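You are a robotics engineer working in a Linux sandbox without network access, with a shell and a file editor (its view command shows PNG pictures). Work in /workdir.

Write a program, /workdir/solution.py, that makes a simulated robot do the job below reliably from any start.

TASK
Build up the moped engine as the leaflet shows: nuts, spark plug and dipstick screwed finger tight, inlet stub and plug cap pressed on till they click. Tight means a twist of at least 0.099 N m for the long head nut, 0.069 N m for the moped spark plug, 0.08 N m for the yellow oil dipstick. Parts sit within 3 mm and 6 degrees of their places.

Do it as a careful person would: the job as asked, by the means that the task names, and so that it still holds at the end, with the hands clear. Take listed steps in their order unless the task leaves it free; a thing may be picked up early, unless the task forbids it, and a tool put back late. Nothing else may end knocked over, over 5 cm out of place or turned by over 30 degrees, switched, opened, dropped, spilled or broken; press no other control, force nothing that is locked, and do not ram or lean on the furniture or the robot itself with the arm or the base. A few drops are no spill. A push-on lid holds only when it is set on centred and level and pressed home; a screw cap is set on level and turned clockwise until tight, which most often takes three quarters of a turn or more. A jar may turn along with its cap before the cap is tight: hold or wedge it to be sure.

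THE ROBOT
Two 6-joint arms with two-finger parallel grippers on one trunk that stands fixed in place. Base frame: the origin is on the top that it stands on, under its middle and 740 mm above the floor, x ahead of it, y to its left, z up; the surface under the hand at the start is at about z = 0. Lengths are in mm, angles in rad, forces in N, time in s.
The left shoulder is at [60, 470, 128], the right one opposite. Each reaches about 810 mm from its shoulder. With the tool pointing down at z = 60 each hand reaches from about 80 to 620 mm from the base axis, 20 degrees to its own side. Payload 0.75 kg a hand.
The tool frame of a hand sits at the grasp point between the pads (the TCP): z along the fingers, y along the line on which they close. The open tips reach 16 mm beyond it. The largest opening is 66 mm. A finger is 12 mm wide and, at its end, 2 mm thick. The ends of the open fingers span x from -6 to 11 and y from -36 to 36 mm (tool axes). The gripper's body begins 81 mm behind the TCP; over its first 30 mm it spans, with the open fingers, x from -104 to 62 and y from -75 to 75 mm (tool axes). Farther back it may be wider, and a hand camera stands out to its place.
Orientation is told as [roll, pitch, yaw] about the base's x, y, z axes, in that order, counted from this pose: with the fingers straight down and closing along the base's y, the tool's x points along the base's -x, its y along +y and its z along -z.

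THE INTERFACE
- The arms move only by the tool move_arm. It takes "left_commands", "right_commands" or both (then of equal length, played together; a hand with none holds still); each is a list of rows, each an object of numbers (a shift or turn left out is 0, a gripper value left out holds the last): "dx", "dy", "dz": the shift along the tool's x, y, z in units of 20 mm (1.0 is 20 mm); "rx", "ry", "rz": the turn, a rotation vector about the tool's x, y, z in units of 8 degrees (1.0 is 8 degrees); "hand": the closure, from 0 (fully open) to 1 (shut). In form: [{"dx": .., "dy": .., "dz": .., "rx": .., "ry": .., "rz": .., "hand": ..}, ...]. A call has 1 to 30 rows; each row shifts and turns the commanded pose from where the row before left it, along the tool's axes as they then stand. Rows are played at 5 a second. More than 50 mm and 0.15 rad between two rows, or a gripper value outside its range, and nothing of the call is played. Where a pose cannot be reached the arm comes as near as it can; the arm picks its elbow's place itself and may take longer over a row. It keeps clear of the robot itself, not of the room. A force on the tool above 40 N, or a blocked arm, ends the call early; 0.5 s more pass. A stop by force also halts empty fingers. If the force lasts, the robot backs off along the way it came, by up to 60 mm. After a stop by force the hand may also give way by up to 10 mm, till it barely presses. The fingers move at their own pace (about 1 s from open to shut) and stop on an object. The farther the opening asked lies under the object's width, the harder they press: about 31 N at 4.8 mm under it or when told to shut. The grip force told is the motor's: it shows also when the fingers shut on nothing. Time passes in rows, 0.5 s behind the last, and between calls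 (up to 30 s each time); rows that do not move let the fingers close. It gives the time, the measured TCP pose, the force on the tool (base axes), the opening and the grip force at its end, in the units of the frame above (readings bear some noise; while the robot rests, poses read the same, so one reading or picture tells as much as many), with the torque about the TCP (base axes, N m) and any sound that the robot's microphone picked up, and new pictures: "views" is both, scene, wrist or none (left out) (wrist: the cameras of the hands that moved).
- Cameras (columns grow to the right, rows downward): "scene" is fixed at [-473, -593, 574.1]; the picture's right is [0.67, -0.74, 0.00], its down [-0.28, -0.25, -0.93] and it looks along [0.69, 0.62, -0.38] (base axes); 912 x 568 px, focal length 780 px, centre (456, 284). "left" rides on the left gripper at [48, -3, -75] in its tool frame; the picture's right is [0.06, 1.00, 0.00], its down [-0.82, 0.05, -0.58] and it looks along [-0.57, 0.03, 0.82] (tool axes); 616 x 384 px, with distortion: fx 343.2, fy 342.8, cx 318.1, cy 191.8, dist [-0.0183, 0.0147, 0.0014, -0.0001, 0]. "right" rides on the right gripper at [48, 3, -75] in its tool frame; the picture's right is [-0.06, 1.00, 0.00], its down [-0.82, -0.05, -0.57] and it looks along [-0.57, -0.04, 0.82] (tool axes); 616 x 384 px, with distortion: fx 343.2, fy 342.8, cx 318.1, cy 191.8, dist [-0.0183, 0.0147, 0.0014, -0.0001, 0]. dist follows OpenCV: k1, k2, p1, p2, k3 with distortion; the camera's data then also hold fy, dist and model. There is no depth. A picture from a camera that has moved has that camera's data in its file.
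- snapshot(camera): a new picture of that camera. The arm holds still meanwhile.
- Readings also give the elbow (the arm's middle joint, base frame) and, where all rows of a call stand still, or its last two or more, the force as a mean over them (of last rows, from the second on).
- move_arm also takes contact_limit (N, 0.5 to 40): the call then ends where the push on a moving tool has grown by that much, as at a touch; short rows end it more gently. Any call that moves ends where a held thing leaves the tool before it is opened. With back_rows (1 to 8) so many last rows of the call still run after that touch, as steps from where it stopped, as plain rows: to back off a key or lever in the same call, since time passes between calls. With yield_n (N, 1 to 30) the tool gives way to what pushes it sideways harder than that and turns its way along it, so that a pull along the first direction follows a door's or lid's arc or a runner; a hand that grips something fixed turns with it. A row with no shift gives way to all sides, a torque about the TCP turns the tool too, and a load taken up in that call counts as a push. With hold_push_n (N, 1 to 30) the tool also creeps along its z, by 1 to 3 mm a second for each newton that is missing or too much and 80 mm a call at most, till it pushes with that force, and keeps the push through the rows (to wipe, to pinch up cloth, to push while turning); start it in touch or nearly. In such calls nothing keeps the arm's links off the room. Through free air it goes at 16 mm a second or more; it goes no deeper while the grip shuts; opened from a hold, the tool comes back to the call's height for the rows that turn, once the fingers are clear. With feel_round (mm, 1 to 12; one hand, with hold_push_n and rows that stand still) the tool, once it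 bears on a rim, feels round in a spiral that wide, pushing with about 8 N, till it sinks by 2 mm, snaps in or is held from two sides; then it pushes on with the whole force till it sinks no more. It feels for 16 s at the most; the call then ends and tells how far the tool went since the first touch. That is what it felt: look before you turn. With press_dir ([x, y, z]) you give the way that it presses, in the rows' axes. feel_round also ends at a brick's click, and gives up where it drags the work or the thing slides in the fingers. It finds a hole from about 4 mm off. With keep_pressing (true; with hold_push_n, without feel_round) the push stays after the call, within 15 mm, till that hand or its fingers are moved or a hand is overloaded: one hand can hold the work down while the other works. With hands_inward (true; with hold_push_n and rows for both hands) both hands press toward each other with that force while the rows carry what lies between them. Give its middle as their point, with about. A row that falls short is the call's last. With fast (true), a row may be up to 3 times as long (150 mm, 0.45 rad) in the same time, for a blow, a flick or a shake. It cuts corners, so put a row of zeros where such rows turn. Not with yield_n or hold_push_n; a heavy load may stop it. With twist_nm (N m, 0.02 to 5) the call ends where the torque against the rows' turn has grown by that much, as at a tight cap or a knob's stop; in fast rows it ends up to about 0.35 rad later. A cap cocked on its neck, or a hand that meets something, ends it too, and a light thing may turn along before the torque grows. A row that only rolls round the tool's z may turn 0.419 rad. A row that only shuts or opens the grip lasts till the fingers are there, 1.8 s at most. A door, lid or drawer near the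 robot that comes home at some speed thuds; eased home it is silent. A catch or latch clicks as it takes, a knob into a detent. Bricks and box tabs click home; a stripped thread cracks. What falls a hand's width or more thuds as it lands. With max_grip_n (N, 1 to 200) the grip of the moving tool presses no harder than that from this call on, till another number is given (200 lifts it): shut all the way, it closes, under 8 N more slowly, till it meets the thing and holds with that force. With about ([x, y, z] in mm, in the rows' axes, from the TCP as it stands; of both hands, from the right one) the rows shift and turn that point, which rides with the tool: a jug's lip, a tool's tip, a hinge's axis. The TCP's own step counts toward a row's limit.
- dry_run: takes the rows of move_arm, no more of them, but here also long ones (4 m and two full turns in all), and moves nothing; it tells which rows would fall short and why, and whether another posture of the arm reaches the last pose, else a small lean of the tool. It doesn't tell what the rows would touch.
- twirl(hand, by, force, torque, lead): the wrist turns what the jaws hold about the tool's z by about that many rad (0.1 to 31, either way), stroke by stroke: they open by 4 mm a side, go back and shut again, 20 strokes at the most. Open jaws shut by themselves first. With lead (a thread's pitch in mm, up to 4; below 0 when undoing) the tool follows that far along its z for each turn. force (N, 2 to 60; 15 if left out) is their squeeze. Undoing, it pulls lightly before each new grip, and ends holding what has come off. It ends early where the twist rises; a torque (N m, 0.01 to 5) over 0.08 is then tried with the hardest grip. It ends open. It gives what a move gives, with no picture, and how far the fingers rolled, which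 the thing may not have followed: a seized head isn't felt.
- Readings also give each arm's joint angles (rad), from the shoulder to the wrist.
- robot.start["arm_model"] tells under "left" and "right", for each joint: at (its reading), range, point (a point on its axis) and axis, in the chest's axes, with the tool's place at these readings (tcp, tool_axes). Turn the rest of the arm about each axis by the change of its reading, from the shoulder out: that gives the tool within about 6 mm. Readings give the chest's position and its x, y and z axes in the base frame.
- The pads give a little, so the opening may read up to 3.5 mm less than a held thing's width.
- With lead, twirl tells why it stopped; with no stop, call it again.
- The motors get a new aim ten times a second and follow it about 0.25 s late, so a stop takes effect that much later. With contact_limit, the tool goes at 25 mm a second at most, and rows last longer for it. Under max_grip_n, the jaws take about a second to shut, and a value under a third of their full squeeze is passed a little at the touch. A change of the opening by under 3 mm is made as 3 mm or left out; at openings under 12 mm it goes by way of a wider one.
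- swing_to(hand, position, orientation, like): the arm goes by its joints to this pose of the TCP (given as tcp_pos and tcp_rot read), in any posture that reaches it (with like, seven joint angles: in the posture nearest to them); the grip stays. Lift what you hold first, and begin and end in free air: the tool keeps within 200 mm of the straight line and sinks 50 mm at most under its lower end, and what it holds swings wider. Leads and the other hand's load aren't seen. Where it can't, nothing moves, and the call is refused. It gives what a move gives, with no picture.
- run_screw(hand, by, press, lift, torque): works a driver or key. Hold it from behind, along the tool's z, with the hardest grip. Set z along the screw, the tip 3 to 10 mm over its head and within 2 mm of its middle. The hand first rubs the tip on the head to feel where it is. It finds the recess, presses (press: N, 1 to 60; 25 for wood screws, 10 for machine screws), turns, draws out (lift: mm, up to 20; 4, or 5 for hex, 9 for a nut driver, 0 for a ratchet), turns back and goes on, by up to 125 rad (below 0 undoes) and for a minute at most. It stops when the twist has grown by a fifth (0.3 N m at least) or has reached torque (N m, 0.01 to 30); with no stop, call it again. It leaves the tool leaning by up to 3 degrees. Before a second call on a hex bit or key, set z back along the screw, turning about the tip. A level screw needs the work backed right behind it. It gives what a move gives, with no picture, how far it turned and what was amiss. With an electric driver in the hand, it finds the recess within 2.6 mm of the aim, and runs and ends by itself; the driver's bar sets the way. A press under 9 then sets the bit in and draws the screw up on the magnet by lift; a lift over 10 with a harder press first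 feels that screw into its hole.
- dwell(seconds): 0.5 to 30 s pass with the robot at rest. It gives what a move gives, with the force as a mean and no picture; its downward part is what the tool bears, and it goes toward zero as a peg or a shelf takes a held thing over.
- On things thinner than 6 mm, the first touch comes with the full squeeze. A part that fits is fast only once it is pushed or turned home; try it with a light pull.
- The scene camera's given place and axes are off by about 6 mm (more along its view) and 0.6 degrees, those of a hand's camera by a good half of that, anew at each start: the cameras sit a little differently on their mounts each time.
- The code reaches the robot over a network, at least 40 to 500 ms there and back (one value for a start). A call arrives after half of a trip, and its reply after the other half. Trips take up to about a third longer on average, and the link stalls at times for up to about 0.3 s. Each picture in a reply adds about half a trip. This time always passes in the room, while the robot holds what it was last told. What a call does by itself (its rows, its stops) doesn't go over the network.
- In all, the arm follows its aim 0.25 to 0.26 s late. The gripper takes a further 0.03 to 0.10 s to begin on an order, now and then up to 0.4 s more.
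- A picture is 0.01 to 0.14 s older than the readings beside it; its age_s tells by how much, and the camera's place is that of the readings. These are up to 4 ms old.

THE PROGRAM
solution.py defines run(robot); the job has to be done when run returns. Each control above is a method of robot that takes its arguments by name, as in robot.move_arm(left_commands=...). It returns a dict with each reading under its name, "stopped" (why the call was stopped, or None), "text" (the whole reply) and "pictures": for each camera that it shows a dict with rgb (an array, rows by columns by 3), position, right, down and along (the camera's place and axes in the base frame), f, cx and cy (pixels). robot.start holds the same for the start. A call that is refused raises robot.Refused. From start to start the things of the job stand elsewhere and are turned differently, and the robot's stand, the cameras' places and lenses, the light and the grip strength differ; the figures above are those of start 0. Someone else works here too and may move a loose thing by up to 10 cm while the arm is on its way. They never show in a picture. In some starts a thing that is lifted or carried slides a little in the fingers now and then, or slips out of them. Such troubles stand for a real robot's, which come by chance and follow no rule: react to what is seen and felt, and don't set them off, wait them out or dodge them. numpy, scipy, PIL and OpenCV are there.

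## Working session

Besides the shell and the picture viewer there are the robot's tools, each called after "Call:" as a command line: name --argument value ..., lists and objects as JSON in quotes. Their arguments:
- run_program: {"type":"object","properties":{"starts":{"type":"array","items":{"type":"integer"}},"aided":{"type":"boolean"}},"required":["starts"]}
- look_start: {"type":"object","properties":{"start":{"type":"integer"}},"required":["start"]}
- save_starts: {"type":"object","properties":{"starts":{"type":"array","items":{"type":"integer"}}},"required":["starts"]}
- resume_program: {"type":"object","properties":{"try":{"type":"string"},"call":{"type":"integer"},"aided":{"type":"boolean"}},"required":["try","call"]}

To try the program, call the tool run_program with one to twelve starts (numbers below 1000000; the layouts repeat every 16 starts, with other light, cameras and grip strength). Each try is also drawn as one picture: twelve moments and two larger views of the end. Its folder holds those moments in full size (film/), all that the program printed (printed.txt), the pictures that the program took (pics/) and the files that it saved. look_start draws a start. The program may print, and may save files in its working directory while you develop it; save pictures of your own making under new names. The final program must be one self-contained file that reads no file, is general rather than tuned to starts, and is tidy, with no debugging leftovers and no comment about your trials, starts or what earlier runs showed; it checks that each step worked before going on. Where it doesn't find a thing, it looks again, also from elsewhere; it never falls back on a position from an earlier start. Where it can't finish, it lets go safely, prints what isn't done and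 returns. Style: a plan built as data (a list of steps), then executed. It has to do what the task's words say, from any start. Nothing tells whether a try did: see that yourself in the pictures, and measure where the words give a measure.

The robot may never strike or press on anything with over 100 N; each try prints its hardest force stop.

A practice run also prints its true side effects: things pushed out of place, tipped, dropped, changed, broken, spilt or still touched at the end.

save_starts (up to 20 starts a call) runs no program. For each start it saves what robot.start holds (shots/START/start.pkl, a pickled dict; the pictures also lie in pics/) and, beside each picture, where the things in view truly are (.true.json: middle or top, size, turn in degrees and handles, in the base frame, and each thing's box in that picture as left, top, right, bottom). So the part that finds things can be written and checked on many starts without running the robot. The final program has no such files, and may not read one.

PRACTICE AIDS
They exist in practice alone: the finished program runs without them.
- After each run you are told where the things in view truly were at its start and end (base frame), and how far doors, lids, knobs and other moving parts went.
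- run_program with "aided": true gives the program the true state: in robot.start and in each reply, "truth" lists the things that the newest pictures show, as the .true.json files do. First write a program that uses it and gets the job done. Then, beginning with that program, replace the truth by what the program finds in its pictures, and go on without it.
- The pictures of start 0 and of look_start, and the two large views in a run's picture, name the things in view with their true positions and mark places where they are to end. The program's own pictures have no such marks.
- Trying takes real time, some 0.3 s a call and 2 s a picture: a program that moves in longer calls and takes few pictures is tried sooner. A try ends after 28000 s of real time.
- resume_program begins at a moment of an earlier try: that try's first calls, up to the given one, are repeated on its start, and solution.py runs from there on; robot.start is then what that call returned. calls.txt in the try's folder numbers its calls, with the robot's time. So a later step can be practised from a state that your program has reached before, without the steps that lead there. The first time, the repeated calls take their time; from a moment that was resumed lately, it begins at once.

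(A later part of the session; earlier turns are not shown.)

```bash
cd /workdir && cat src/50_parts.py src/55_find.py src/68_plan.py
```

```text
# -------------------------------------------------- the engine and its parts
# A part's frame has its origin at the middle of its underside and z up, as the part is mounted.
# The engine's frame lies on the table under the cylinder; its y points away from the gearbox.

STUDS = [(28.0, -28.0), (-28.0, 28.0), (-28.0, -28.0), (28.0, 28.0)]
STUD_TOP, POCKET, FILLER = 210.0, -83.0, -144.0


def sideways(points, axis, at):
    """Points of an upright solid, laid along axis x (0) or y (1) and moved to at."""
    return points[:, [[2, 0, 1], [1, 2, 0]][axis]] + at


def stud_holes(r, z):
    return [circle(r, z, x, y, 16) for x, y in STUDS]


class Kind:
    """A kind of thing.

    turns tells in how many turns about its z it looks the same (0: in any), and nearly in how many it almost
    does. rests are the ways that it may lie, as degrees of tilt and of spin, floors the heights that it may lie
    at, and swing how far it may be turned. patch picks the solids that have its colour.
    """

    def __init__(self, name, colour, shape, turns=1, nearly=1, rests=((0, 0),), floors=(0, 12), swing=180, patch=slice(None)):
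        self.name, self.colour, self.shape, self.turns, self.nearly = name, colour, shape, turns, nearly
        self.rests, self.floors, self.swing, self.patches = rests, floors, swing * DEG, shape.solids[patch]
        self.height = shape.corners[:, 2].max()
        self.small = shape.radius < 40


def leaflet(x, left, right, depth):
    return np.array([(x + back, y, z) for back, z in ((0, 0), (0, 3), (151, 265), (154, 265), (depth, 0)) for y in (left, right)])


ENGINE = Kind("engine", "red", Shape(
    [block(75, 122.5, 0, 5, y=-51), *(rod(3.2, 100, STUD_TOP, x, y, 16) for x, y in STUDS), rod(23.5, 100, 143.6),
     block(47, 47, 64, 100, corner=12), block(40, 62.3, 62, 90, y=-105.6, corner=12), rod(13.7, 90, 101, y=FILLER)],
    [oblong(15.2, 10.4, 90, y=POCKET), circle(8.5, 101, y=FILLER)],
    [block(44, 108, 5, 62, y=-61), sideways(rod(42, -63, 0), 0, (0, 0, 52)), sideways(rod(29, -53, 0), 0, (0, -112, 42)),
     sideways(rod(7, -69, 0), 0, (0, -112, 42))], spacing=2), floors=(0,), patch=slice(1), swing=20)
BOARD = Kind("parts board", "wood", Shape(
    [block(105, 109.6, 0, 12), block(23.8, 104.8, 12, 42, x=76), block(3.2, 75, 12, 20, x=-80, y=30)],
    [oblong(14.2, 10.3, 42, x=76, y=75), oblong(8.3, 8.3, 42, x=76, y=-70)], spacing=3), floors=(0,), patch=slice(1), swing=20)
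LEAFLET = Kind("leaflet", "grey", Shape([leaflet(0, 210.4, -210.4, 3)], bulk=[leaflet(4, 209, -209, 200)], spacing=4))
NEXT_JOB = Kind("job next door", "grey", Shape([], bulk=[
    leaflet(135, -660, -1100, 200), block(100, 90, 0, 12, 10, -598), block(92, 74, 12, 60, 6, -598),
    block(15, 15, 60, 74, 80, -536), block(80, 120, 0, 150, 10, -848)]))
RACK = Kind("gasket rack", "wood", Shape(
    [block(100, 44.7, 0, 12), block(95, 3.5, 12, 24, y=13), block(95, 3.5, 12, 24, y=-13)], spacing=3), 2, floors=(0,), patch=slice(1))
STAND = Kind("robot's stand", "grey", Shape([], bulk=[
    rod(50, 0, 62), rod(35, 62, 100), np.r_[circle(20, 100), circle(20, 450, x=-170)],
    *(rod(r, low, high, *at[:2], n=16) for at in SHOULDER.values() for r, low, high in ((110, 0, 25), (65, 25, 170)))]))
REED = Kind("reed block", "yellow", Shape(
    [np.r_[oblong(13.5, 2, 0), oblong(13.5, 9.5, 16.5), oblong(13.5, 9.5, 28)], block(20.4, 17.5, 28, 30.5), rod(12.9, 30.5, 44.7)],
    [circle(10.3, 44.7)]), 2, 4, rests=[(0, 0), (64, 0), (108, 0), (76, 90), (118, 90), (180, 0)], patch=slice(1, 3))
STUB = Kind("inlet stub", "grey", Shape(
    [rod(17.6, 0, 31.7), rod(18, 3.3, 10), rod(18, 21.7, 28.5)], [circle(13.7, 31.7), circle(13.7, 0)[::-1]]),
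    0, rests=[(0, 0), (20, 0), (90, 0)])
DIPSTICK = Kind("dipstick", "yellow", Shape(
    [rod(2.8, 0.2, 20, n=16), rod(7.1, 20, 28), rod(13.7, 28, 32), block(11.7, 5.7, 32, 47.5, corner=2.5)]),
    2, rests=[(97, 90), (117, 0), (69, 0), (69, 90), (180, 0)])
GASKET = Shape([rod(30.5, 0.3, 2, n=48), *(rod(8.6, 0.3, 2, x, y, 20) for x, y in STUDS)],
               [circle(24, 2, n=48), *stud_holes(4.1, 2)])
BASE_GASKET = Kind("green base gasket", "green", GASKET, 4, floors=(0, 24))
HEAD_GASKET = Kind("copper head gasket", "copper", GASKET, 4, floors=(0, 24))
BARREL = Kind("barrel", "grey", Shape(
    [block(46, 46, 0, 70, corner=12), sideways(rod(13, 46, 60), 1, (0, 0, 28)), sideways(rod(16, 60, 66), 1, (0, 0, 28))],
    [circle(33.2, 70), circle(23.6, 70), *stud_holes(4.1, 70), sideways(circle(11, 66), 1, (0, 0, 28))], spacing=1.5), 1, 4, floors=(0,))
HEAD = Kind("cylinder head", "grey", Shape(
    [block(46, 46, 0, 11.6, corner=12), *(rod(8.7, 11.6, 22, x, y, 20) for x, y in STUDS), rod(12.4, 11.6, 15),
     *(fin for s in (1, -1) for fin in (block(37.5, 1.1, 11.6, 33, y=44 * s), block(44.5, 1.1, 11.6, 35.5, y=14.3 * s),
                                        block(13.6, 1.1, 11.6, 35.5, x=30.9 * s)))],
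    [circle(7.4, 15), *stud_holes(4.2, 22)], spacing=1.5), 2, 4, floors=(0,))
WASHER = Kind("washer", "yellow", Shape([rod(8.4, 0, 3)], [circle(3.85, 3, n=16)], spacing=0.7), 0, floors=(0, 12, 20))
NUT = Kind("head nut", "grey", Shape(
    [rod(7.5, 0.2, 26.8, n=6)], [circle(3.5, 26.8, n=16), circle(3.5, 0.2, n=16)[::-1]], spacing=0.7),
    6, rests=[(90, 0), (65, 0), (0, 0)])
PLUG = Kind("spark plug", "grey", Shape(
    [rod(7, 0, 10.5), rod(9.5, 10.5, 19), rod(11.9, 19, 26.5, n=6), np.r_[rod(5.75, 26.5, 56.6, n=20), circle(4.6, 57.8, n=20)],
     np.r_[rod(2.9, 57.8, 64.9, n=16), circle(2, 65.8, n=16)]]), 6, rests=[(0, 0), (100, 0)], floors=(0, 12, 31.5))
CAP = Kind("plug cap", "red", Shape([np.r_[rod(9.5, 0, 39), circle(8, 41)], rod(5.8, 41, 51.7)]), 0, rests=[(90, 0), (0, 0)], patch=slice(1))


# ----------------------------------------------------------- finding things

# Colours as the logs of red over green and of blue over green.
TINTS = [("table", -0.15, -0.06), ("grey", 0, 0), ("grey", 0.07, -0.1), ("wood", 0.18, -0.28), ("wood", 0.28, -0.48),
         ("copper", 0.36, -0.37), ("red", 0.6, 0), ("red", 1.1, 0), ("green", -0.22, -0.42), ("yellow", 0.22, -0.75),
         ("yellow", 0.2, -1.3), ("blue", -0.2, 0.25)]
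CELL = 2.0
WORK_AREA = (-20, 580), (-640, 620)


class Thing:
    """A thing at pose T.

    A part has a seat from when an arm, its fitter, lowers it there. It is guided once it has got onto its guide,
    fast once it is pressed home or tight, and mounted once it is also seen to sit on its seat.
    """

    def __init__(self, kind, T):
        self.kind, self.T, self.picked = kind, T, T
        self.seat = self.fitter = None
        self.guided = self.fast = self.mounted = self.lost = False

    @property
    def middle(self):
        return apply(self.T, self.kind.shape.middle)


def screens_of(things):
    return [(thing.kind.shape, thing.T) for thing in things]


def balance_colours(arm, views):
    """Finds the gains that free an arm's camera of its colour cast, from the bare table before the robot."""
    table = np.mgrid[40:200:4, -330:330:4, 0:1].reshape(3, -1).T
    colours = np.concatenate([sample(v.rgb, v.project(table[v.shows(table)])).reshape(-1, 3) for v in views if v.arm is arm])
    tints = np.log((colours[:, ::2] + 1.0) / (colours[:, 1:2] + 1.0))
    red, blue = np.exp(np.array([-0.165, -0.065]) - np.median(tints, axis=0))
    arm.gains = np.float32([red, 1, blue])


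@lru_cache(maxsize=48)
def tint_map(view):
    """For each pixel the index of the nearest of TINTS."""
    r, g, b = cv2.split(np.log(cv2.GaussianBlur(view.rgb.astype(np.float32), (0, 0), 0.8) * view.arm.gains + 8))
    return np.argmin([(r - g - u) ** 2 + (b - g - v) ** 2 for _, u, v in TINTS], axis=0).astype(np.uint8)


def colour_mask(view, colour):
    return np.float32([name == colour for name, _, _ in TINTS])[tint_map(view)]


def paint(view, corners, picture, value):
    """Fills the outline of a convex solid, as the view shows it, into the picture."""
    if view.depth(corners).max() > 20:
        outline = cv2.convexHull(view.project(corners).clip(-2e4, 2e4).round().astype(np.int32))
        cv2.fillConvexPoly(picture, outline, float(value))


class Votes:
    """Level maps of the share of the views that see a colour, leaving out what known things hide."""

    def __init__(self, colour, views, things, area):
        self.views, self.pictures, self.maps = views, [], {}
        self.x, self.y = np.meshgrid(*(np.arange(*span, CELL, dtype=np.float32) for span in area))
        solids = [(999 if thing.kind.colour == colour else corners[:, 2].max(), corners)
                  for thing in things for corners in (apply(thing.T, solid) for solid in thing.kind.shape.solids)]
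        solids.sort(key=lambda solid: solid[0])
        for view in views:
            tops = np.full(view.free.shape, -99, np.int16)
            for top, corners in solids:
                paint(view, corners, tops, top)
            tops[view.free == 0] = 999
            self.pictures.append((colour_mask(view, colour).astype(np.uint8), cv2.dilate(tops, np.ones((5, 5)))))

    def at(self, z):
        z = round(z / 4) * 4
        if z not in self.maps:
            total = np.zeros(self.x.shape + (2,), np.float32)
            for view, (coloured, tops) in zip(self.views, self.pictures):
                free = np.uint8(tops < z + 10) * 255
                picture = cv2.merge([coloured * free, free])
                H = view.K @ view.T[:3, :3].T @ np.c_[X * CELL, Y * CELL, (self.x[0, 0], self.y[0, 0], z) - view.eye]
                seen = cv2.warpPerspective(picture, H, self.x.shape[::-1], flags=cv2.WARP_INVERSE_MAP | cv2.INTER_LINEAR)
                dx, dy, dz = self.x - np.float32(view.eye[0]), self.y - np.float32(view.eye[1]), float(z - view.eye[2])
                ahead = dx * float(view.T[0, 2]) + dy * float(view.T[1, 2]) + dz * float(view.T[2, 2]) > 20
                total += seen * (ahead * (330 ** 2 / (dx * dx + dy * dy + dz * dz + 200 ** 2)) ** 2 / 255)[..., None]
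            self.maps[z] = total[..., 0] / (total[..., 1] + 0.1)
        return self.maps[z]


def attitudes(kind):
    """The ways that a kind of thing may lie, each with the middle of its coloured part at the origin."""
    patch = np.concatenate(kind.patches)
    middle = (patch.min(0) + patch.max(0)) / 2
    step = min(20 * DEG, 6 / norm(patch - middle, axis=1).max())
    for tilt, spin in kind.rests:
        period = 2 * np.pi if tilt % 180 else 2 * np.pi / kind.turns if kind.turns else step / 2
        yaws = np.linspace(-period / 2, period / 2, int(period / step) + 1, endpoint=False)
        for yaw in yaws[np.abs(yaws) <= kind.swing]:
            yield turn(Z, yaw) @ turn(X, tilt * DEG) @ turn(Z, spin * DEG) @ pose(-middle)


def stencil(kind, A):
    """A filter that answers to the outline, from above, of a thing in this attitude."""
    outlines = [apply(A, solid)[:, :2] / CELL for solid in kind.patches]
    half = int(np.abs(np.concatenate(outlines)).max()) + 5
    inside = np.zeros((2 * half + 1,) * 2, np.uint8)
    for outline in outlines:
        cv2.fillConvexPoly(inside, cv2.convexHull(((outline + half) * 16).astype(np.int32)), 1, shift=4)
    disc = cv2.getStructuringElement(cv2.MORPH_ELLIPSE, (9, 9))
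    inner, outer = inside - cv2.erode(inside, disc), cv2.dilate(inside, disc) - inside
    return np.float32(inner / inner.sum() - outer / outer.sum())


def best_views(point, views, screens, count=6):
    """The views that show the place best."""
    probes = point + 6 * np.array([X, -X, Y, -Y, Z])
    worth = [view.shows(probes, screens).mean() / norm(view.eye - point) for view in views]
    return [views[i] for i in np.argsort(worth)[::-1][:count] if worth[i] > 1 / 1500]


def slide(shape, T, views, span, screens=()):
    """The level shift of T, by up to span, at which the shape's edges fall on the most contrast."""
    steps = np.linspace(-span, span, 2 * int(span / 1.6) + 1)
    shifts = np.stack(np.meshgrid(steps, steps, 0.0), -1).reshape(-1, 3)
    score, total = np.zeros(len(shifts)), 1.0
    for view in views:
        edges = Edges(shape, T, view, screens)
        some = slice(None, None, len(edges.uv) // 70 + 1)
        contrast = view.contrast(view.project(edges.points[some] + shifts[:, None]), edges.across[some])
        score += contrast / (contrast + 2.5) @ edges.pixels[some] * some.step
        total += edges.pixels.sum()
    return score.max() / total, pose(shifts[score.argmax()]) @ T


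def colour_share(kind, T, views, screens):
    """How much more of the kind's colour the views show on the thing than round about it."""
    sums = np.zeros((2, 2))
    for view in views:
        edges = Edges(kind.shape, T, view, screens)
        own, mask = np.zeros(view.free.shape, np.float32), colour_mask(view, kind.colour)
        for solid in kind.patches:
            paint(view, apply(T, solid), own, 1)
        for side in (2.5, -2.5):
            uv = edges.uv + side * edges.across
            inside, coloured = sample(own, uv), sample(mask, uv)
            sums += [[inside @ coloured, inside.sum()], [(1 - inside) @ coloured, (1 - inside).sum()]]
    return np.dot((1, -0.5), sums[:, 0] / (sums[:, 1] + 1))


class Sighting:
    """A thing fitted to views from T on. merit tells how well it fits, and weight how much it explains."""

    def __init__(self, kind, T, views, screens, reach=3.0):
        lean = 0.25 if kind.small else 0.02
        spread = (5, 5, 20 * lean + 1, lean, lean, 0.2)
        self.T, quality, pixels = fit(kind.shape, T, views, spread, reach, screens)
        self.merit = quality * (0.25 + 0.75 * colour_share(kind, self.T, views, screens))
        self.weight = (self.merit - 0.2) * pixels
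        self.middle = apply(self.T, kind.shape.middle)


def weightiest(kind, poses, views, screens, reach=3.0):
    """The best of the fits that start from these poses, and from the turns that look nearly like it."""
    best = max((Sighting(kind, T, views, screens, reach) for T in poses), key=lambda s: s.weight)
    turned = [best.T @ turn(Z, 2 * np.pi * k / kind.nearly) for k in range(1, kind.nearly // max(kind.turns, 1))]
    return max([best] + [Sighting(kind, T, views, screens, reach) for T in turned], key=lambda s: s.weight)


def find(kind, views, things, area=WORK_AREA, places=5, floors=()):
    """Sightings of a kind of thing besides the known things, the best first."""
    votes, screens, guesses, found = Votes(kind.colour, views, things, area), screens_of(things), [], []
    for A in attitudes(kind):
        lowest, kernel = apply(A, kind.shape.corners)[:, 2].min(), stencil(kind, A)
        for floor in {*kind.floors, *floors}:
            answer = cv2.filter2D(votes.at(floor - lowest), -1, kernel)
            peaks = np.flatnonzero((answer == cv2.dilate(answer, np.ones((9, 9)))) & (answer > 0.12))
            guesses += [(answer.flat[i], shift(votes.x.flat[i], votes.y.flat[i], floor - lowest), A)
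                        for i in peaks[np.argsort(-answer.flat[peaks])[:2 * places]]]
    guesses.sort(key=lambda guess: -guess[0])
    guesses = [guess for guess in guesses if guess[0] > 0.4 * guesses[0][0]]
    size = kind.shape.radius
    while guesses and len(found) < places:
        best, place = guesses[0][0], guesses[0][1][:3, 3]
        here = [norm(P[:2, 3] - place[:2]) < min(size, 30) for _, P, _ in guesses]
        poses = [P @ A for (answer, P, A), near in zip(guesses, here) if near and answer > 0.65 * best][:80]
        guesses = [guess for guess, near in zip(guesses, here) if not near]
        seen_by = best_views(place + Z * (0 if kind.small else kind.height / 2), views, screens)
        unlike = []
        for _, T in sorted((slide(kind.shape, T, seen_by[:3], min(4 + size / 8, 13), screens) for T in poses), key=lambda s: -s[0]):
            if all(norm(gap(T, U) / np.repeat((7, 0.5), 3)) > 1 for U in unlike):
                unlike.append(T)
        found.append(weightiest(kind, unlike[:5], seen_by, screens))
    found.sort(key=lambda s: -s.merit)
    return [s for i, s in enumerate(found) if all(norm(s.middle - other.middle) > 0.8 * size for other in found[:i])]


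def find_leaflet(engine, views):
    screens, T = screens_of([engine]), engine.T @ shift(141, -51)
    views = [view for view in views if view.shows(apply(T, LEAFLET.shape.points), screens).mean() > 0.15]
    return fit(LEAFLET.shape, slide(LEAFLET.shape, T, views, 36, screens)[1], views, (5, 5, 2, 0.01, 0.01, 0.03), 4, screens)[0]


def levelling(things):
    """The change of frame that puts these things, which stand on the table, at z = 0."""
    feet = np.array([thing.T[:3, 3] for thing in things])
    terms = np.r_[np.c_[np.ones(len(feet)), feet[:, :2]], [[0, 200, 0], [0, 0, 50]]]
    height, along_x, along_y = np.linalg.lstsq(terms, np.r_[feet[:, 2], 0, 0], rcond=None)[0]
    return inv(pose(Z * height, exp((along_y, -along_x, 0))))


# ---------------------------------------------------------------- the plan

class Step:
    """One part to be mounted, with its underside at this place of the engine's frame.

    It meets its guide, the thing that it is lined up with, at the height entry above that place, and is lowered
    to the height drop. There it is let go, pressed home, or screwed down to a twist on a thread of this pitch.
    """

    def __init__(self, kind, place, entry, drop=0.0, guide=ENGINE, fixing="lay", pitch=0.0, twist=0.0):
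        self.kind, self.seat, self.entry, self.drop, self.guide = kind, pose(place), entry, drop, guide
        self.fixing, self.pitch, self.twist = fixing, pitch, twist
        self.turns = kind.turns if fixing == "lay" and kind.turns else 24


PLAN = [
    Step(REED, (0, POCKET, 66), entry=24),
    Step(STUB, (0, POCKET, 96), entry=15, guide=REED, fixing="press"),
    Step(DIPSTICK, (0, FILLER, 75), entry=26, drop=5, fixing="screw", pitch=1.5, twist=0.08),
    Step(BASE_GASKET, (0, 0, 100), entry=110, drop=23),
    Step(BARREL, (0, 0, 102), entry=108),
    Step(HEAD_GASKET, (0, 0, 172), entry=38, drop=4),
    Step(HEAD, (0, 0, 174), entry=36),
    *(Step(WASHER, (x, y, 195), entry=15, drop=3) for x, y in STUDS),
    *(Step(NUT, (x, y, 198), entry=12, drop=6, fixing="screw", pitch=1.0, twist=0.099) for x, y in STUDS),
    Step(PLUG, (0, 0, 178), entry=11, drop=5, guide=HEAD, fixing="screw", pitch=1.25, twist=0.069),
    Step(CAP, (0, 0, 220), entry=16, guide=PLUG, fixing="press"),
]
```

```bash
cd /workdir && cat src/15_shape.py src/20_view.py
```

```text
# ------------------------------------------------------------------ shapes

def circle(r, z, x=0.0, y=0.0, n=32):
    a = np.arange(n) * 2 * np.pi / n
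    return np.c_[x + r * np.cos(a), y + r * np.sin(a), np.full(n, float(z))]


def rod(r, low, high, x=0.0, y=0.0, n=32):
    return np.r_[circle(r, low, x, y, n), circle(r, high, x, y, n)]


def oblong(half_x, half_y, z, x=0.0, y=0.0, corner=0.0):
    """The outline of a level rectangle with rounded corners."""
    arc = np.linspace(0, np.pi / 2, 6 if corner else 1)
    return np.array([(x + sx * (half_x - corner) + corner * np.cos(a + k * np.pi / 2),
                      y + sy * (half_y - corner) + corner * np.sin(a + k * np.pi / 2), z)
                     for k, (sx, sy) in enumerate(((1, 1), (-1, 1), (-1, -1), (1, -1))) for a in arc])


def block(half_x, half_y, low, high, x=0.0, y=0.0, corner=0.0):
    return np.r_[oblong(half_x, half_y, low, x, y, corner), oblong(half_x, half_y, high, x, y, corner)]


def skin(solid, spacing):
    """Points all over the surface of a convex solid."""
    points = []
    for corners in solid[ConvexHull(solid).simplices]:
        a, b, c = np.roll(corners, -norm(np.roll(corners, 1, 0) - np.roll(corners, 2, 0), axis=1).argmin(), 0)
        s, t = (np.linspace(0, 1, int(1.3 * norm(side) / spacing) + 2) for side in (b - a, c - b))
        points.append((a + s[:, None, None] * (b - a + t[:, None] * (c - b))).reshape(-1, 3))
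    points = np.concatenate([solid] + points)
    return points[np.unique((points // spacing).astype(int) @ (1, 4096, 4096 ** 2), return_index=True)[1]]


class Shape:
    """Convex solids, given by their corners, and closed lines on them (counter-clockwise from outside).

    bulk are solids that hide things and stand in the way, but whose edges are not looked for.
    """

    def __init__(self, solids, lines=(), bulk=(), spacing=1.0):
        self.solids = [*solids, *bulk]
        self.corners = np.concatenate(self.solids)
        self.middle = (self.corners.min(0) + self.corners.max(0)) / 2
        self.radius = norm(self.corners - self.middle, axis=1).max()
        self.centres = np.array([(solid.min(0) + solid.max(0)) / 2 for solid in self.solids])
        self.radii = np.array([norm(solid - centre, axis=1).max() for solid, centre in zip(self.solids, self.centres)])
        self.faces, edges = [], [np.zeros((0, 4, 3))]
        for k, points in enumerate(self.solids):
            hull = ConvexHull(points)
            self.faces.append(np.unique(hull.equations.round(5), axis=0))
            for c in range(3 * (k < len(solids))):
                ends, other = points[np.delete(hull.simplices, c, 1)], hull.neighbors[:, c]
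                n1, n2 = hull.equations[:, :3], hull.equations[other, :3]
                real = (other > np.arange(len(other))) & ((n1 * n2).sum(1) < 0.9999)
                edges.append(np.stack([ends[:, 0], ends[:, 1], n1, n2], 1)[real])
        for line in lines:
            ahead = np.roll(line, -1, 0)
            normal = np.broadcast_to(unit(np.cross(line, ahead).sum(0)), line.shape)
            edges.append(np.stack([line, ahead, normal, normal], 1))
        a, b, n1, n2 = np.concatenate(edges).transpose(1, 0, 2)
        count = np.ceil(norm(b - a, axis=1) / spacing).astype(int)
        i = np.repeat(np.arange(len(a)), count)
        t = (np.arange(len(i)) - (np.cumsum(count) - count)[i] + 0.5) / count[i]
        self.points, self.along = a[i] + (b - a)[i] * t[:, None], unit(b - a)[i]
        self.length = (norm(b - a, axis=1) / count)[i]
        self.normals = np.stack([n1, n2], 1)[i]
        bend = (n1 * n2).sum(1)[i]
        self.sharp = (bend < 0.8) | (bend > 0.99999)

    def hides(self, points, eye, margin=-0.25):
        """Which points, in the shape's frame, lie behind or within its solids as seen from eye."""
        hidden = np.zeros(len(points), bool)
        way, offsets = eye - points, eye - self.centres
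        squares, along = np.einsum("ni,ni->n", way, way)[:, None], way @ offsets.T
        t = np.clip(along / squares, 0, 1)
        passes = (offsets ** 2).sum(1) + t * (t * squares - 2 * along) < (self.radii + margin + 1) ** 2
        for k in np.flatnonzero(passes.any(0)):
            near, faces = np.flatnonzero(passes[:, k] & ~hidden), self.faces[k]
            outside, rate = faces[:, :3] @ points[near].T + (faces[:, 3:] - margin), faces[:, :3] @ way[near].T
            cross = -outside / np.where(np.abs(rate) < 1e-9, 1e-9, rate)
            enter = np.where(rate <= -1e-9, cross, 0).max(0, initial=0)
            hidden[near] = enter < np.where(rate > -1e-9, cross, 1).min(0, initial=1)
        return hidden

    def outline(self, eye):
        """Indices of the edge points that show from eye."""
        facing = np.einsum("nij,nj->ni", self.normals, eye - self.points) > 0
        i = np.flatnonzero(facing.any(1) & (self.sharp | ~facing.all(1)))
        return i[~self.hides(self.points[i], eye)]

    def around(self, point, radius):
        """This shape with only the edges near a point."""
        shape, near = copy(self), norm(self.points - point, axis=1) < radius
        for name in ("points", "along", "length", "normals", "sharp"):
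            setattr(shape, name, getattr(self, name)[near])
        return shape

    @cached_property
    def cloud(self):
        return np.concatenate([skin(solid, np.clip(np.ptp(solid, axis=0).max() / 60, 1.5, 5)) for solid in self.solids])


# ---------------------------------------------------------------- pictures

@lru_cache(maxsize=64)
def fingers(width):
    """Both fingers' blades and knuckles in the tool frame."""
    blade = [(-2, 0, 16.3), (8.8, 0, 16.3), (-2, 1.5, 16.3), (8.8, 1.5, 16.3),
             (-19, 3.5, -40), (21, 3.5, -40), (-19, 23, -40), (21, 23, -40)]
    knuckle = [(x, y, z) for z, xs, ys in ((-39, (-19, 21), (3.5, 23)), (-48, (-25, 28), (4, 25.5)), (-58, (-27, 30), (4, 27)),
                                           (-76, (-19, 20), (5, 28))) for x in xs for y in ys]
    return [(np.array(part) + (0, width / 2, 0)) * (1, s, 1) for s in (1, -1) for part in (blade, knuckle)]


@lru_cache(maxsize=64)
def finger_shape(width):
    return Shape([], bulk=fingers(width))


@lru_cache(maxsize=8)
def slopes(view):
    """The picture's Lab gradient: three channels along the rows, three down the columns."""
    lab = cv2.cvtColor(view.rgb.astype(np.float32) / 255, cv2.COLOR_RGB2Lab)
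    smooth = cv2.GaussianBlur(lab, (0, 0), 0.6) * np.float32([1, 1.5, 1.5])
    return [cv2.Scharr(smooth, cv2.CV_32F, *d, scale=1 / 32) for d in ((1, 0), (0, 1))]


def sample(image, uv):
    flat = np.asarray(uv, np.float32).reshape(-1, 1, 2)
    pieces = [cv2.remap(image, flat[i:i + 30000], None, cv2.INTER_LINEAR) for i in range(0, len(flat), 30000)]
    return np.concatenate(pieces or [np.zeros(0)]).reshape(uv.shape[:-1] + image.shape[2:])


class View:
    """A picture of a hand's camera, freed of distortion, with the arm's state when it was taken."""

    def __init__(self, arm, picture):
        self.arm, self.q, self.width = arm, arm.q.copy(), round(arm.width * 2) / 2
        self.K = np.array([[picture["f"], 0, picture["cx"]], [0, picture["fy"], picture["cy"]], [0, 0, 1]])
        self.f = picture["f"]
        self.rgb = cv2.undistort(picture["rgb"], self.K, np.asarray(picture["dist"], float))
        self.size = np.array(self.rgb.shape[1::-1])
        self.place()

    def place(self):
        """Works out where the camera was, and which pixels the fingers leave free."""
        self.tool = self.arm.tool_for(self.q)
        self.T = self.tool @ self.arm.mount
        self.eye = self.T[:3, 3]
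        self.load = [(self.arm.load.kind.shape, self.tool @ self.arm.held, 1.5)] if self.arm.load else []
        free = np.zeros(self.rgb.shape[:2], np.uint8)
        free[3:-3, 3:-3] = 1
        for part in fingers(self.width):
            outline = cv2.convexHull(self.project(apply(self.tool, part)).round().astype(np.int32))
            cv2.fillConvexPoly(free, outline, 0)
        self.free = cv2.erode(free, np.ones((7, 7), np.uint8))

    def in_hand(self):
        """This view in the tool's frame, for looking at the load."""
        view = copy(self)
        view.tool, view.T, view.eye, view.load = np.eye(4), self.arm.mount, self.arm.mount[:3, 3], []
        return view

    def project(self, points):
        p = (np.asarray(points, float) - self.eye) @ self.T[:3, :3] @ self.K.T
        return p[..., :2] / np.maximum(p[..., 2:], 5.0)

    def depth(self, points):
        return (np.asarray(points, float) - self.eye) @ self.T[:3, 2]

    def rays(self, uv):
        uv = np.asarray(uv, float)
        return unit(np.concatenate([uv, np.ones_like(uv[..., :1])], -1) @ inv(self.K).T @ self.T[:3, :3].T)

    def on_level(self, uv, z):
        d = self.rays(uv)
        return self.eye + d * (z - self.eye[2]) / np.minimum(d[..., 2:], -1e-3)

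    def shows(self, points, screens=()):
        """Which points are in the picture and hidden neither by the fingers or their load nor by screens.

        A screen is a shape with its pose, and maybe a margin round it.
        """
        uv = self.project(points)
        shown = (uv > 4).all(1) & (uv < self.size - 5).all(1) & (self.depth(points) > 20)
        if not shown.any():
            return shown
        middle = points[shown].mean(0)
        size, sight = norm(points[shown] - middle, axis=1).max(), unit(middle - self.eye)
        for shape, T, margin in [(finger_shape(self.width), self.tool, 0.8), *self.load, *((*s, -0.25)[:3] for s in screens)]:
            offset = apply(T, shape.middle) - self.eye
            if offset @ offset - (offset @ sight) ** 2 < (size + shape.radius) ** 2:
                back = inv(T)
                shown[shown] = ~shape.hides(apply(back, points[shown]), apply(back, self.eye), margin)
        return shown

    def contrast(self, uv, across):
        """How sharply the colour changes at these pixels in these directions."""
        gx, gy = slopes(self)
        return norm(sample(gx, uv) * across[..., :1] + sample(gy, uv) * across[..., 1:], axis=-1)


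# ------------------------------------------------------- fitting to pictures

class Edges:
    """The edge points of a shape at pose T that one view should show."""

    def __init__(self, shape, T, view, screens=()):
        i = shape.outline(apply(inv(T), view.eye))
        i = i[view.shows(apply(T, shape.points[i]), screens)]
        self.view, self.local, self.along, self.length = view, shape.points[i], shape.along[i], shape.length[i]
        self.move(T)

    def move(self, T):
        view = self.view
        self.points = apply(T, self.local)
        self.uv = view.project(self.points)
        run = (view.project(self.points + 0.1 * self.along @ T[:3, :3].T) - self.uv) * 10
        self.pixels = np.minimum(norm(run, axis=1) * self.length, 4.0)
        self.across = unit(run)[:, ::-1] * (1, -1)

    def profile(self, offsets):
        """Contrast at these distances across each point."""
        uv = self.uv[:, None] + self.across[:, None] * offsets[:, None]
        return self.view.contrast(uv, self.across[:, None])

    def search(self, reach):
        """How far across each point the likeliest true edge lies, and how much to trust that."""
        offsets = np.linspace(-1, 1, 21) * (2 * reach + 1)
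        g = self.profile(offsets)
        peak = (g[:, 1:-1] >= g[:, :-2]) & (g[:, 1:-1] > g[:, 2:])
        merit = peak * g[:, 1:-1] ** 2 / (g[:, 1:-1] ** 2 + 2.5) * np.exp(-0.5 * (offsets[1:-1] / (reach + 0.5)) ** 2)
        k, rows = merit.argmax(1) + 1, np.arange(len(g))
        before, top, after = g[rows, k - 1], g[rows, k], g[rows, k + 1]
        fine = np.clip(0.5 * (after - before) / np.maximum(2 * top - before - after, 1e-6), -0.5, 0.5)
        return offsets[k] + fine * (offsets[1] - offsets[0]), merit.any(1) * top ** 2 / (top ** 2 + 2.5)

    def jacobian(self, T):
        """Pixels across each point for each unit of nudge to T."""
        view, z = self.view, self.view.depth(self.points)[:, None]
        tilt = ((self.uv - view.K[:2, 2]) * self.across).sum(1, keepdims=True)
        g = np.c_[self.across * np.diag(view.K)[:2], -tilt] / z @ view.T[:3, :3].T
        return np.c_[g, np.cross(self.points - T[:3, 3], g)]


def fit(shape, T, views, spread, reach=4.0, screens=(), axes=np.eye(3), pivot=None):
    """The pose near T at which the shape's edges lie on those of the views.

    spread tells how far the pose may differ from T, along and about axes through the shape's point pivot.
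    Also gives the share of the edges that was found, and their length in pixels.
    """
    pivot = pose(shape.middle if pivot is None else pivot)
    start, turn_both = T @ pivot, np.kron(np.eye(2), axes)
    prior = turn_both @ np.diag(np.asarray(spread, float) ** -2) @ turn_both.T
    while True:
        seen = [e for e in (Edges(shape, T, view, screens) for view in views) if len(e.uv)]
        for _ in range(3):
            H, b = prior.copy(), -prior @ gap(start, T @ pivot)
            for e in seen:
                d, trust = e.search(reach)
                J = e.jacobian(T @ pivot)
                w = e.pixels * trust / (1 + (d / reach) ** 2) ** 2 / (8 * reach ** 2)
                H += J.T @ (J * w[:, None])
                b += J.T @ (d * w)
            T = nudge(T @ pivot, np.linalg.solve(H, b)) @ inv(pivot)
            for e in seen:
                e.move(T)
        if reach <= 0.8:
            break
        reach = max(0.8, reach / 1.7)
    found = total = 0.0
    for e in seen:
        d, trust = e.search(1.0)
        found += (e.pixels * trust * np.exp(-0.5 * (d / 0.9) ** 2)).sum()
        total += e.pixels.sum()
    return T, found / (total + 30), total
```

```bash
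cd /workdir && cat src/30_arm.py src/60_room.py
```

```text
# -------------------------------------------------------------------- arms

WIDEST = 66.0
TIP = 16.0
PAD = 3.3
TICK = 1.5e-3
WANDER, WANDER_LENGTH = np.repeat([1.0, 3.5e-3], 3), 20.0


class Trouble(Exception):
    """Something did not work out; the step at hand may be tried again."""


def read_pose(reply, hand):
    R = Rotation.from_euler("xyz", reply[hand + "_tcp_rot"]).as_matrix()
    return pose(reply[hand + "_tcp_pos"], R) @ DOWN


def camera_pose(picture):
    return frame(picture["position"], picture["along"], np.asarray(picture["right"]))


def joints_near(hand, T, q):
    """Joint angles for T that lie next to q."""
    q = q.copy()
    for _ in range(5):
        J, error = jacobian(hand, q), gap(forward(hand, q), T)
        J[3:] *= 200
        error[3:] *= 200
        q += np.linalg.solve(J.T @ J + 4 * np.eye(6), J.T @ error)
    return q


class Lag:
    """A Kalman filter for how far the joints stay behind their aims.

    Its state is each joint's sag and friction, and a wander of the whole aim that changes as the aim travels.
    """

    def __init__(self, hand):
        self.hand = hand
        self.value = np.r_[0, -14, -9, 0, 0, 0, 5, 11, 9, 3.5, 3, 4, np.zeros(6)] * 1e-3
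        self.doubt = np.diag(np.r_[[3e-3] * 6, [1.5e-3] * 6, WANDER] ** 2)

    @property
    def friction(self):
        return self.value[6:12]

    def terms(self, q, way):
        """The shoulder's sag grows with the arm's reach."""
        reach = UPPER_ARM[0] * np.cos(q[1]) + UPPER_ARM[2] * np.sin(q[1]) + FOREARM * np.sin(q[1] + q[2])
        return np.c_[np.diag([1, (reach - 110) / 240, 1, 1, 1, 1]), np.diag(way * np.ones(6)), -inv(jacobian(self.hand, q))]

    def lead(self, q, way=0):
        return self.terms(q, way) @ self.value

    def travel(self, distance):
        keep = np.r_[np.ones(12), np.full(6, np.exp(-distance / WANDER_LENGTH))]
        drift = np.array([0.3, 1, 1, 0.3, 0.3, 0.3] + [0.1] * 6) * 1e-4
        self.value *= keep
        self.doubt *= np.outer(keep, keep)
        self.doubt += np.diag(np.r_[drift ** 2 * distance, WANDER ** 2 * (1 - keep[12:] ** 2)])

    def learn(self, q, ahead, moved):
        """Takes note that the joints have moved so far, to q, and that their aims lie so far ahead."""
        strain = (ahead - self.lead(q)) / self.friction
        slid = (np.abs(strain) > 1) | (np.abs(moved) > 0.7 * TICK) & (strain * np.sign(moved) > 0.2)
        H = self.terms(q, np.sign(strain))[slid]
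        gain = self.doubt @ H.T @ inv(H @ self.doubt @ H.T + np.eye(len(H)) * TICK ** 2)
        self.value += gain @ (ahead[slid] - H @ self.value)
        self.value[6:12] = np.clip(self.friction, 1.5e-3, 16e-3)
        self.doubt -= gain @ H @ self.doubt


class Arm:
    """One arm. All poses given to it are true ones; it allows for its joints' offsets, sag and friction."""

    def __init__(self, robot, hand, team):
        self.robot, self.hand, self.team = robot, hand, team
        self.offsets, self.base, self.lag = np.zeros(6), np.eye(4), Lag(hand)
        self.opening, self.view, self.gains = WIDEST, None, np.ones(3, np.float32)
        self.load = self.grip = self.grasped = self.held = None
        self.burden, self.match, self.heard = 0.0, 0.0, ""
        self.read(robot.start)
        self.aim = read_pose(robot.start, hand)
        self.mount = self.told_mount = inv(self.aim) @ camera_pose(robot.start["pictures"][hand])
        self.home = tool_at((270, 400 * SIDE[hand], 290))

    @property
    def other(self):
        return next(arm for arm in self.team.values() if arm is not self)

    def tool_for(self, q):
        return self.base @ forward(self.hand, q + self.offsets)

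    @property
    def tool(self):
        return self.tool_for(self.q)

    def joints(self, T):
        """The joint readings that put the tool at T, or None."""
        q = inverse(self.hand, inv(self.base) @ T)
        if q is None:
            return None
        q = q - self.offsets
        return q if (q > JOINT_LOW).all() and (q < JOINT_HIGH).all() else None

    def read(self, reply):
        q = np.array(reply[self.hand + "_joint angles"])[[0, 1, 3, 4, 5, 6]]
        q[[0, 3, 5]] *= -SIDE[self.hand]
        self.q = joints_near(self.hand, read_pose(reply, self.hand), q)
        self.width = reply[self.hand + "_gripper_width"]
        self.wrench = np.r_[reply[self.hand + "_ft_force"], reply[self.hand + "_wrist_torque"]]
        if self.load:
            self.load.T = self.tool @ self.held

    def call(self, name, **arguments):
        reply = getattr(self.robot, name)(**arguments)
        if name != "snapshot":
            for arm in self.team.values():
                arm.read(reply)
        self.heard += f" {reply.get('heard', '')}".rstrip()
        picture = reply.get("pictures", {}).get(self.hand)
        if picture is not None:
            self.q = joints_near(self.hand, camera_pose(picture) @ inv(self.told_mount), self.q)
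            self.view = View(self, picture)
        return reply

    def preview(self, T):
        """The view that the camera would have with the tool at T, but for its picture."""
        view = copy(self.view)
        view.q, view.width = self.joints(T), round(self.opening)
        view.place()
        return view

    def look(self):
        self.call("snapshot", camera=self.hand)
        return self.view

    def rows(self, steps, look=False, **options):
        """Plays steps, each a change of pose in the tool's axes."""
        rows = [dict(zip(("dx", "dy", "dz", "rx", "ry", "rz", "hand"),
                         map(float, (*step[:3, 3] / 20, *log(step[:3, :3]) / (8 * DEG), 1 - self.opening / WIDEST))))
                for step in steps]
        self.lag.travel(sum(norm(step[:3, 3]) + 100 * norm(log(step[:3, :3])) for step in steps))
        for i in range(0, len(rows), 30):
            views = "wrist" if look and i + 30 >= len(rows) else "none"
            reply = self.call("move_arm", **{self.hand + "_commands": rows[i:i + 30]}, views=views, **options)
            why, part = reply["stopped"] or "", self.load
            lost = part and self.opening == 0 and ("left the tool" in why or self.width < self.grip.width - 9)
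            if lost:
                self.release()
                part.lost = True
            if why:
                self.anchor()
            if lost:
                raise Trouble(f"the {part.kind.name} slipped out of the fingers")
            if why and not ("twist_nm" in options and "torque" in why):
                raise Trouble(f"the {self.hand} arm was {why}")
        return reply

    def play(self, aims, look=False, free=False, **options):
        """Runs through joint aims, one a row; free tells that the tool touches nothing."""
        steps, before = [], self.q
        for q in aims:
            start, way = self.aim, gap(self.aim, forward(self.hand, q))
            n = int(max(norm(way[:3]) / 48, norm(way[3:]) / 0.148)) + 1
            for t in np.arange(1, n + 1) / n:
                T = nudge(start, way * t)
                steps.append(inv(self.aim) @ T)
                self.aim = T
        reply = self.rows(steps, look, **options)
        if free:
            self.lag.learn(self.q, aims[-1] - self.q - self.give(self.q, Z * self.burden), self.q - before)
        return reply

    def give(self, q, force):
        """How far the joints' aims must lie beyond q for the tool to exert this force."""
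        return jacobian(self.hand, q)[:3].T @ force / 1000 / STIFFNESS

    def aim_for(self, q, way=0):
        return q + self.lag.lead(q, way) + self.give(q, Z * self.burden)

    def anchor(self, T=None):
        """Makes the commanded pose a known one again: T as the readings tell it, else where the arm is."""
        T = forward(self.hand, self.aim_for(self.q)) if T is None else T
        angles = Rotation.from_matrix(T[:3, :3] @ DOWN[:3, :3]).as_euler("xyz")
        try:
            self.call("swing_to", hand=self.hand, position=T[:3, 3].tolist(), orientation=angles.tolist())
        except self.robot.Refused:
            T = forward(self.hand, self.q)
        self.aim = T
        self.lag.travel(WANDER_LENGTH)

    def between(self, A, B, shares):
        """Poses on the way from A to B: the tool goes straight and turns as the joints would turn it."""
        qa, qb = (inverse(self.hand, inv(self.base) @ T) for T in (A, B))
        if qa is None or qb is None:
            raise Trouble("a pose is out of reach")
        return [pose(A[:3, 3] + (B[:3, 3] - A[:3, 3]) * t, (self.base @ forward(self.hand, qa + (qb - qa) * t))[:3, :3])
                for t in shares]

    def length(self, A, B):
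        """The length of that way in mm, with turns counted in."""
        qa, qb = (inverse(self.hand, inv(self.base) @ T) for T in (A, B))
        if qa is None or qb is None:
            return np.inf
        turned = max(norm(gap(A, B)[3:]), abs(qb[5] - qa[5]) - abs(qb[0] - qa[0]), *np.abs(qb - qa)[1:5])
        return max(norm(B[:3, 3] - A[:3, 3]), 300 * turned)

    def go(self, *stops, look=False, pace=1.0, push=None, free=True):
        """Goes through the stops in straight lines, easing in and out of each.

        push is a force that the tool is to exert at the end; free tells that it touches nothing.
        """
        aims, start, q, lag = [], self.tool, self.q, self.lag
        for stop in stops:
            length = min(self.length(start, stop), 3000)
            t = np.linspace(0, 1, int(max(length / 33, np.sqrt(length) / 2.2) / pace) + 2)[1:]
            goals = [inverse(self.hand, inv(self.base) @ T) for T in self.between(start, stop, t * t * (3 - 2 * t))]
            if any(goal is None for goal in goals):
                raise Trouble("the way is out of reach")
            goals = np.array(goals) - self.offsets
            steps = np.diff(np.r_[[q], goals], axis=0)
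            moves = np.abs(steps).sum(0) > TICK
            lag.value[12:] *= np.exp(-length / WANDER_LENGTH)
            aims += [self.aim_for(goal, np.sign(step) * moves) for goal, step in zip(goals, steps)]
            start, q = stop, goals[-1]
        if push is not None:
            aims += [aims[-1] + self.give(q, push) * share for share in (0.33, 0.67, 1)]
        return self.play(aims + aims[-1:] * (4 if look else 1), look, free and push is None)

    def miss(self, T):
        """The gap to pose T of the tool's nose: the underside of its load, or else its fingertips."""
        nose = pose(self.held[:3, 3] if self.load else Z * TIP)
        return gap(self.tool @ nose, T @ nose)

    def inch(self, T, look=False, free=True):
        """One small correction toward T. Turning a joint back costs accuracy, so others stand in where they can."""
        weights, q = np.array([1, 1, 0.25, 30, 30, 30]), self.q
        J = jacobian(self.hand, q + self.offsets)
        J[:3] += np.cross(J[3:].T, self.tool[:3, :3] @ (self.held[:3, 3] if self.load else Z * TIP)).T
        aim, error, options = joints_near(self.hand, self.aim, q), self.miss(T) * weights, []
        middle, levers = self.aim_for(q), norm(J[:3], axis=0) + 100
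        for used in product((0, 1), repeat=6):
            A = J * weights[:, None] * used
            change = np.linalg.solve(A.T @ A + 100 * np.eye(6), A.T @ error)
            aims = np.where(used, middle + change + np.sign(change) * self.lag.friction, aim)
            options.append((norm(A @ change - error) ** 2 + 0.05 * norm((aims - aim) * levers), used, aims))
        return self.play([min(options)[2]] * 2, look, free)

    def settle(self, T, within=0.9, tries=3):
        """Corrects the tool's pose until its nose is that near to where it should be."""
        for _ in range(tries):
            if norm(self.miss(T) * (1, 1, 0.2, 20, 20, 20)) < within:
                break
            self.inch(T)

    def roll(self, angle, advance=0.0, off=0.0, **options):
        """Turns the hand clockwise, as it looks, about a line so far off its axis, while it advances along that."""
        count = int(abs(angle) / 0.41) + 1
        step = shift(off, 0, advance / count) @ turn(Z, angle / count) @ shift(-off)
        self.aim = self.aim @ np.linalg.matrix_power(step, count)
        return self.rows([step] * count, **options)

    def set_fingers(self, opening, force=200, look=False):
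        self.opening = float(np.clip(opening, 0, WIDEST))
        return self.rows([np.eye(4)] * 2, look, max_grip_n=force)

    def hold(self, part, grip, held):
        """Takes note that the fingers hold a part, with the pose held in the tool's frame."""
        self.load, self.grip, self.burden, self.match = part, grip, HOLDS[part.kind].weight, 0.0
        self.held = self.grasped = held
        part.T = self.tool @ held

    def release(self):
        self.load, self.burden = None, 0.0


# ---------------------------------------------------------- room to move in

# The fingers' rail with its housing, the camera, a bracket across from it, and the wrist.
HAND_SHAPE = [np.r_[block(17, 75, -101, -75), block(34, 32, -135, -92, x=-4)], block(20, 12, -95, -73, x=41.5),
              np.r_[oblong(9, 23, -92, x=-93), oblong(36, 23, -104, x=-68), oblong(26, 23, -141, x=-58)], block(32, 32, -200, -135)]
AMPLE = 25.0


@lru_cache(maxsize=48)
def hand_clouds(opening):
    """Points all over the pieces of the hand, blades first, and the extra room that each piece is given."""
    solids = fingers(opening)
    return [(skin(solid, 2.5), 0) for solid in solids[::2]] + [(skin(solid, 5), 1.5) for solid in solids[1::2] + HAND_SHAPE]


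@lru_cache(maxsize=48)
def hand_shape(opening):
    return Shape([], bulk=fingers(opening) + HAND_SHAPE)


LINK = Shape([], bulk=[rod(40, -30, 330, n=8)])


def arm_shapes(arm):
    """The arm's links and hand as they stand, each with its pose."""
    _, _, (_, shoulder, elbow, _, wrist, _) = chain(arm.hand, arm.q)
    links = [(LINK, frame(a, b - a, np.cross(Z, wrist - shoulder))) for a, b in ((shoulder, elbow), (elbow, wrist))]
    return links + [(hand_shape(round(arm.width)), arm.tool)]


class Space:
    """The table, and shapes (each with its pose) that a hand has to keep clear of."""

    def __init__(self, shapes, table=True):
        solids = [apply(T, solid) for shape, T in shapes for solid in shape.solids]
        self.faces = [faces @ inv(T) for shape, T in shapes for faces in shape.faces]
        self.low, self.high = np.array([s.min(0) for s in solids]), np.array([s.max(0) for s in solids])
        self.floor = 0 if table else -np.inf

    def clearance(self, T, clouds):
        """How near the clouds come to anything with the tool at T; below zero they cut into it."""
        room = AMPLE
        for cloud, extra in clouds:
            points = T[:3, :3] @ cloud.T + T[:3, 3:]
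            low, high = points.min(1), points.max(1)
            room = min(room, low[2] - self.floor - extra)
            apart = np.maximum(self.low - high, low - self.high).max(1)
            for k in np.flatnonzero(apart < max(room + extra, 0)):
                outside = (self.faces[k][:, :3] @ points + self.faces[k][:, 3:]).max(0)
                room = min(room, max(outside.min(), apart[k]) - extra)
        return room

    def free_round(self, x, y):
        """How far the table is free round this spot."""
        apart = np.maximum(np.maximum(self.low[:, :2] - (x, y), (x, y) - self.high[:, :2]), 0)
        return norm(apart[self.low[:, 2] < 100], axis=1).min()


def carried(arm, opening=None):
    """The clouds of the arm's hand and of what it holds."""
    if arm.load:
        return hand_clouds(round(arm.width)) + [(apply(arm.held, arm.load.kind.shape.cloud), 0)]
    return hand_clouds(round(arm.opening if opening is None else opening))


def route(arm, goal, space, clouds):
    """Stops that take the tool to the goal, clear of everything."""
    start = arm.tool
    ends = [(T, space.clearance(T, clouds)) for T in (start, goal)]

    def clear(A, B):
        if arm.length(A, B) == np.inf:
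            return False
        count = int(arm.length(A, B) / 12) + 2
        for T in arm.between(A, B, np.arange(1, count + 1) / count):
            needed = min(14, *(room - 1.5 + 0.12 * norm(T[:3, 3] - end[:3, 3]) for end, room in ends))
            q = inverse(arm.hand, inv(arm.base) @ T)
            if q is None or not 0.25 < q[4] < 2.2 or space.clearance(T, clouds) < needed:
                return False
        return True

    def raised(T, z):
        """T lifted toward that height, and drawn in and leant outward where the arm needs it."""
        outward = unit((T[:3, 3] - SHOULDER[arm.hand]) * (1, 1, 0))
        for give in (0, 0.1, 0.2, 0.35, 0.5):
            U = nudge(T, np.r_[Z * max(z - T[2, 3], 0) - outward * give * 60, np.cross(outward, Z) * give])
            if arm.joints(U) is not None:
                return U
        return T

    def ways():
        backed = [[T @ shift(z=-50)] if arm.joints(T @ shift(z=-50)) is not None else [] for T in (start, goal)]
        plain = [[], backed[0], backed[1], backed[0] + backed[1]]
        for z in (max(start[2, 3], goal[2, 3]), 130, 200, 270, 330):
            up, down = raised(start, z), raised(goal, z)
            plain += [[up], [down], [up, down], backed[0] + [down], [up] + backed[1], [up, arm.home, down]]
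        yield from sorted(plain, key=lambda way: sum(arm.length(A, B) + 50 for A, B in zip([start] + way, way + [goal])))
        random = np.random.default_rng(0)
        for _ in range(150):
            via = nudge(arm.between(start, goal, [random.random()])[0], random.normal((0, 0, 90, 0, 0, 0), (80,) * 3 + (0.25,) * 3))
            if arm.joints(via) is not None:
                yield from ([via], [raised(start, via[2, 3]), via], [raised(start, via[2, 3]), via, raised(goal, via[2, 3])])

    for way in ways():
        stops = [T for before, T in zip([start] + way, way) if norm(gap(before, T)) > 1e-6 and norm(gap(T, goal)) > 1e-6] + [goal]
        if all(clear(A, B) for A, B in zip([start] + stops, stops)):
            return stops
    raise Trouble(f"the {arm.hand} hand finds no clear way")
```

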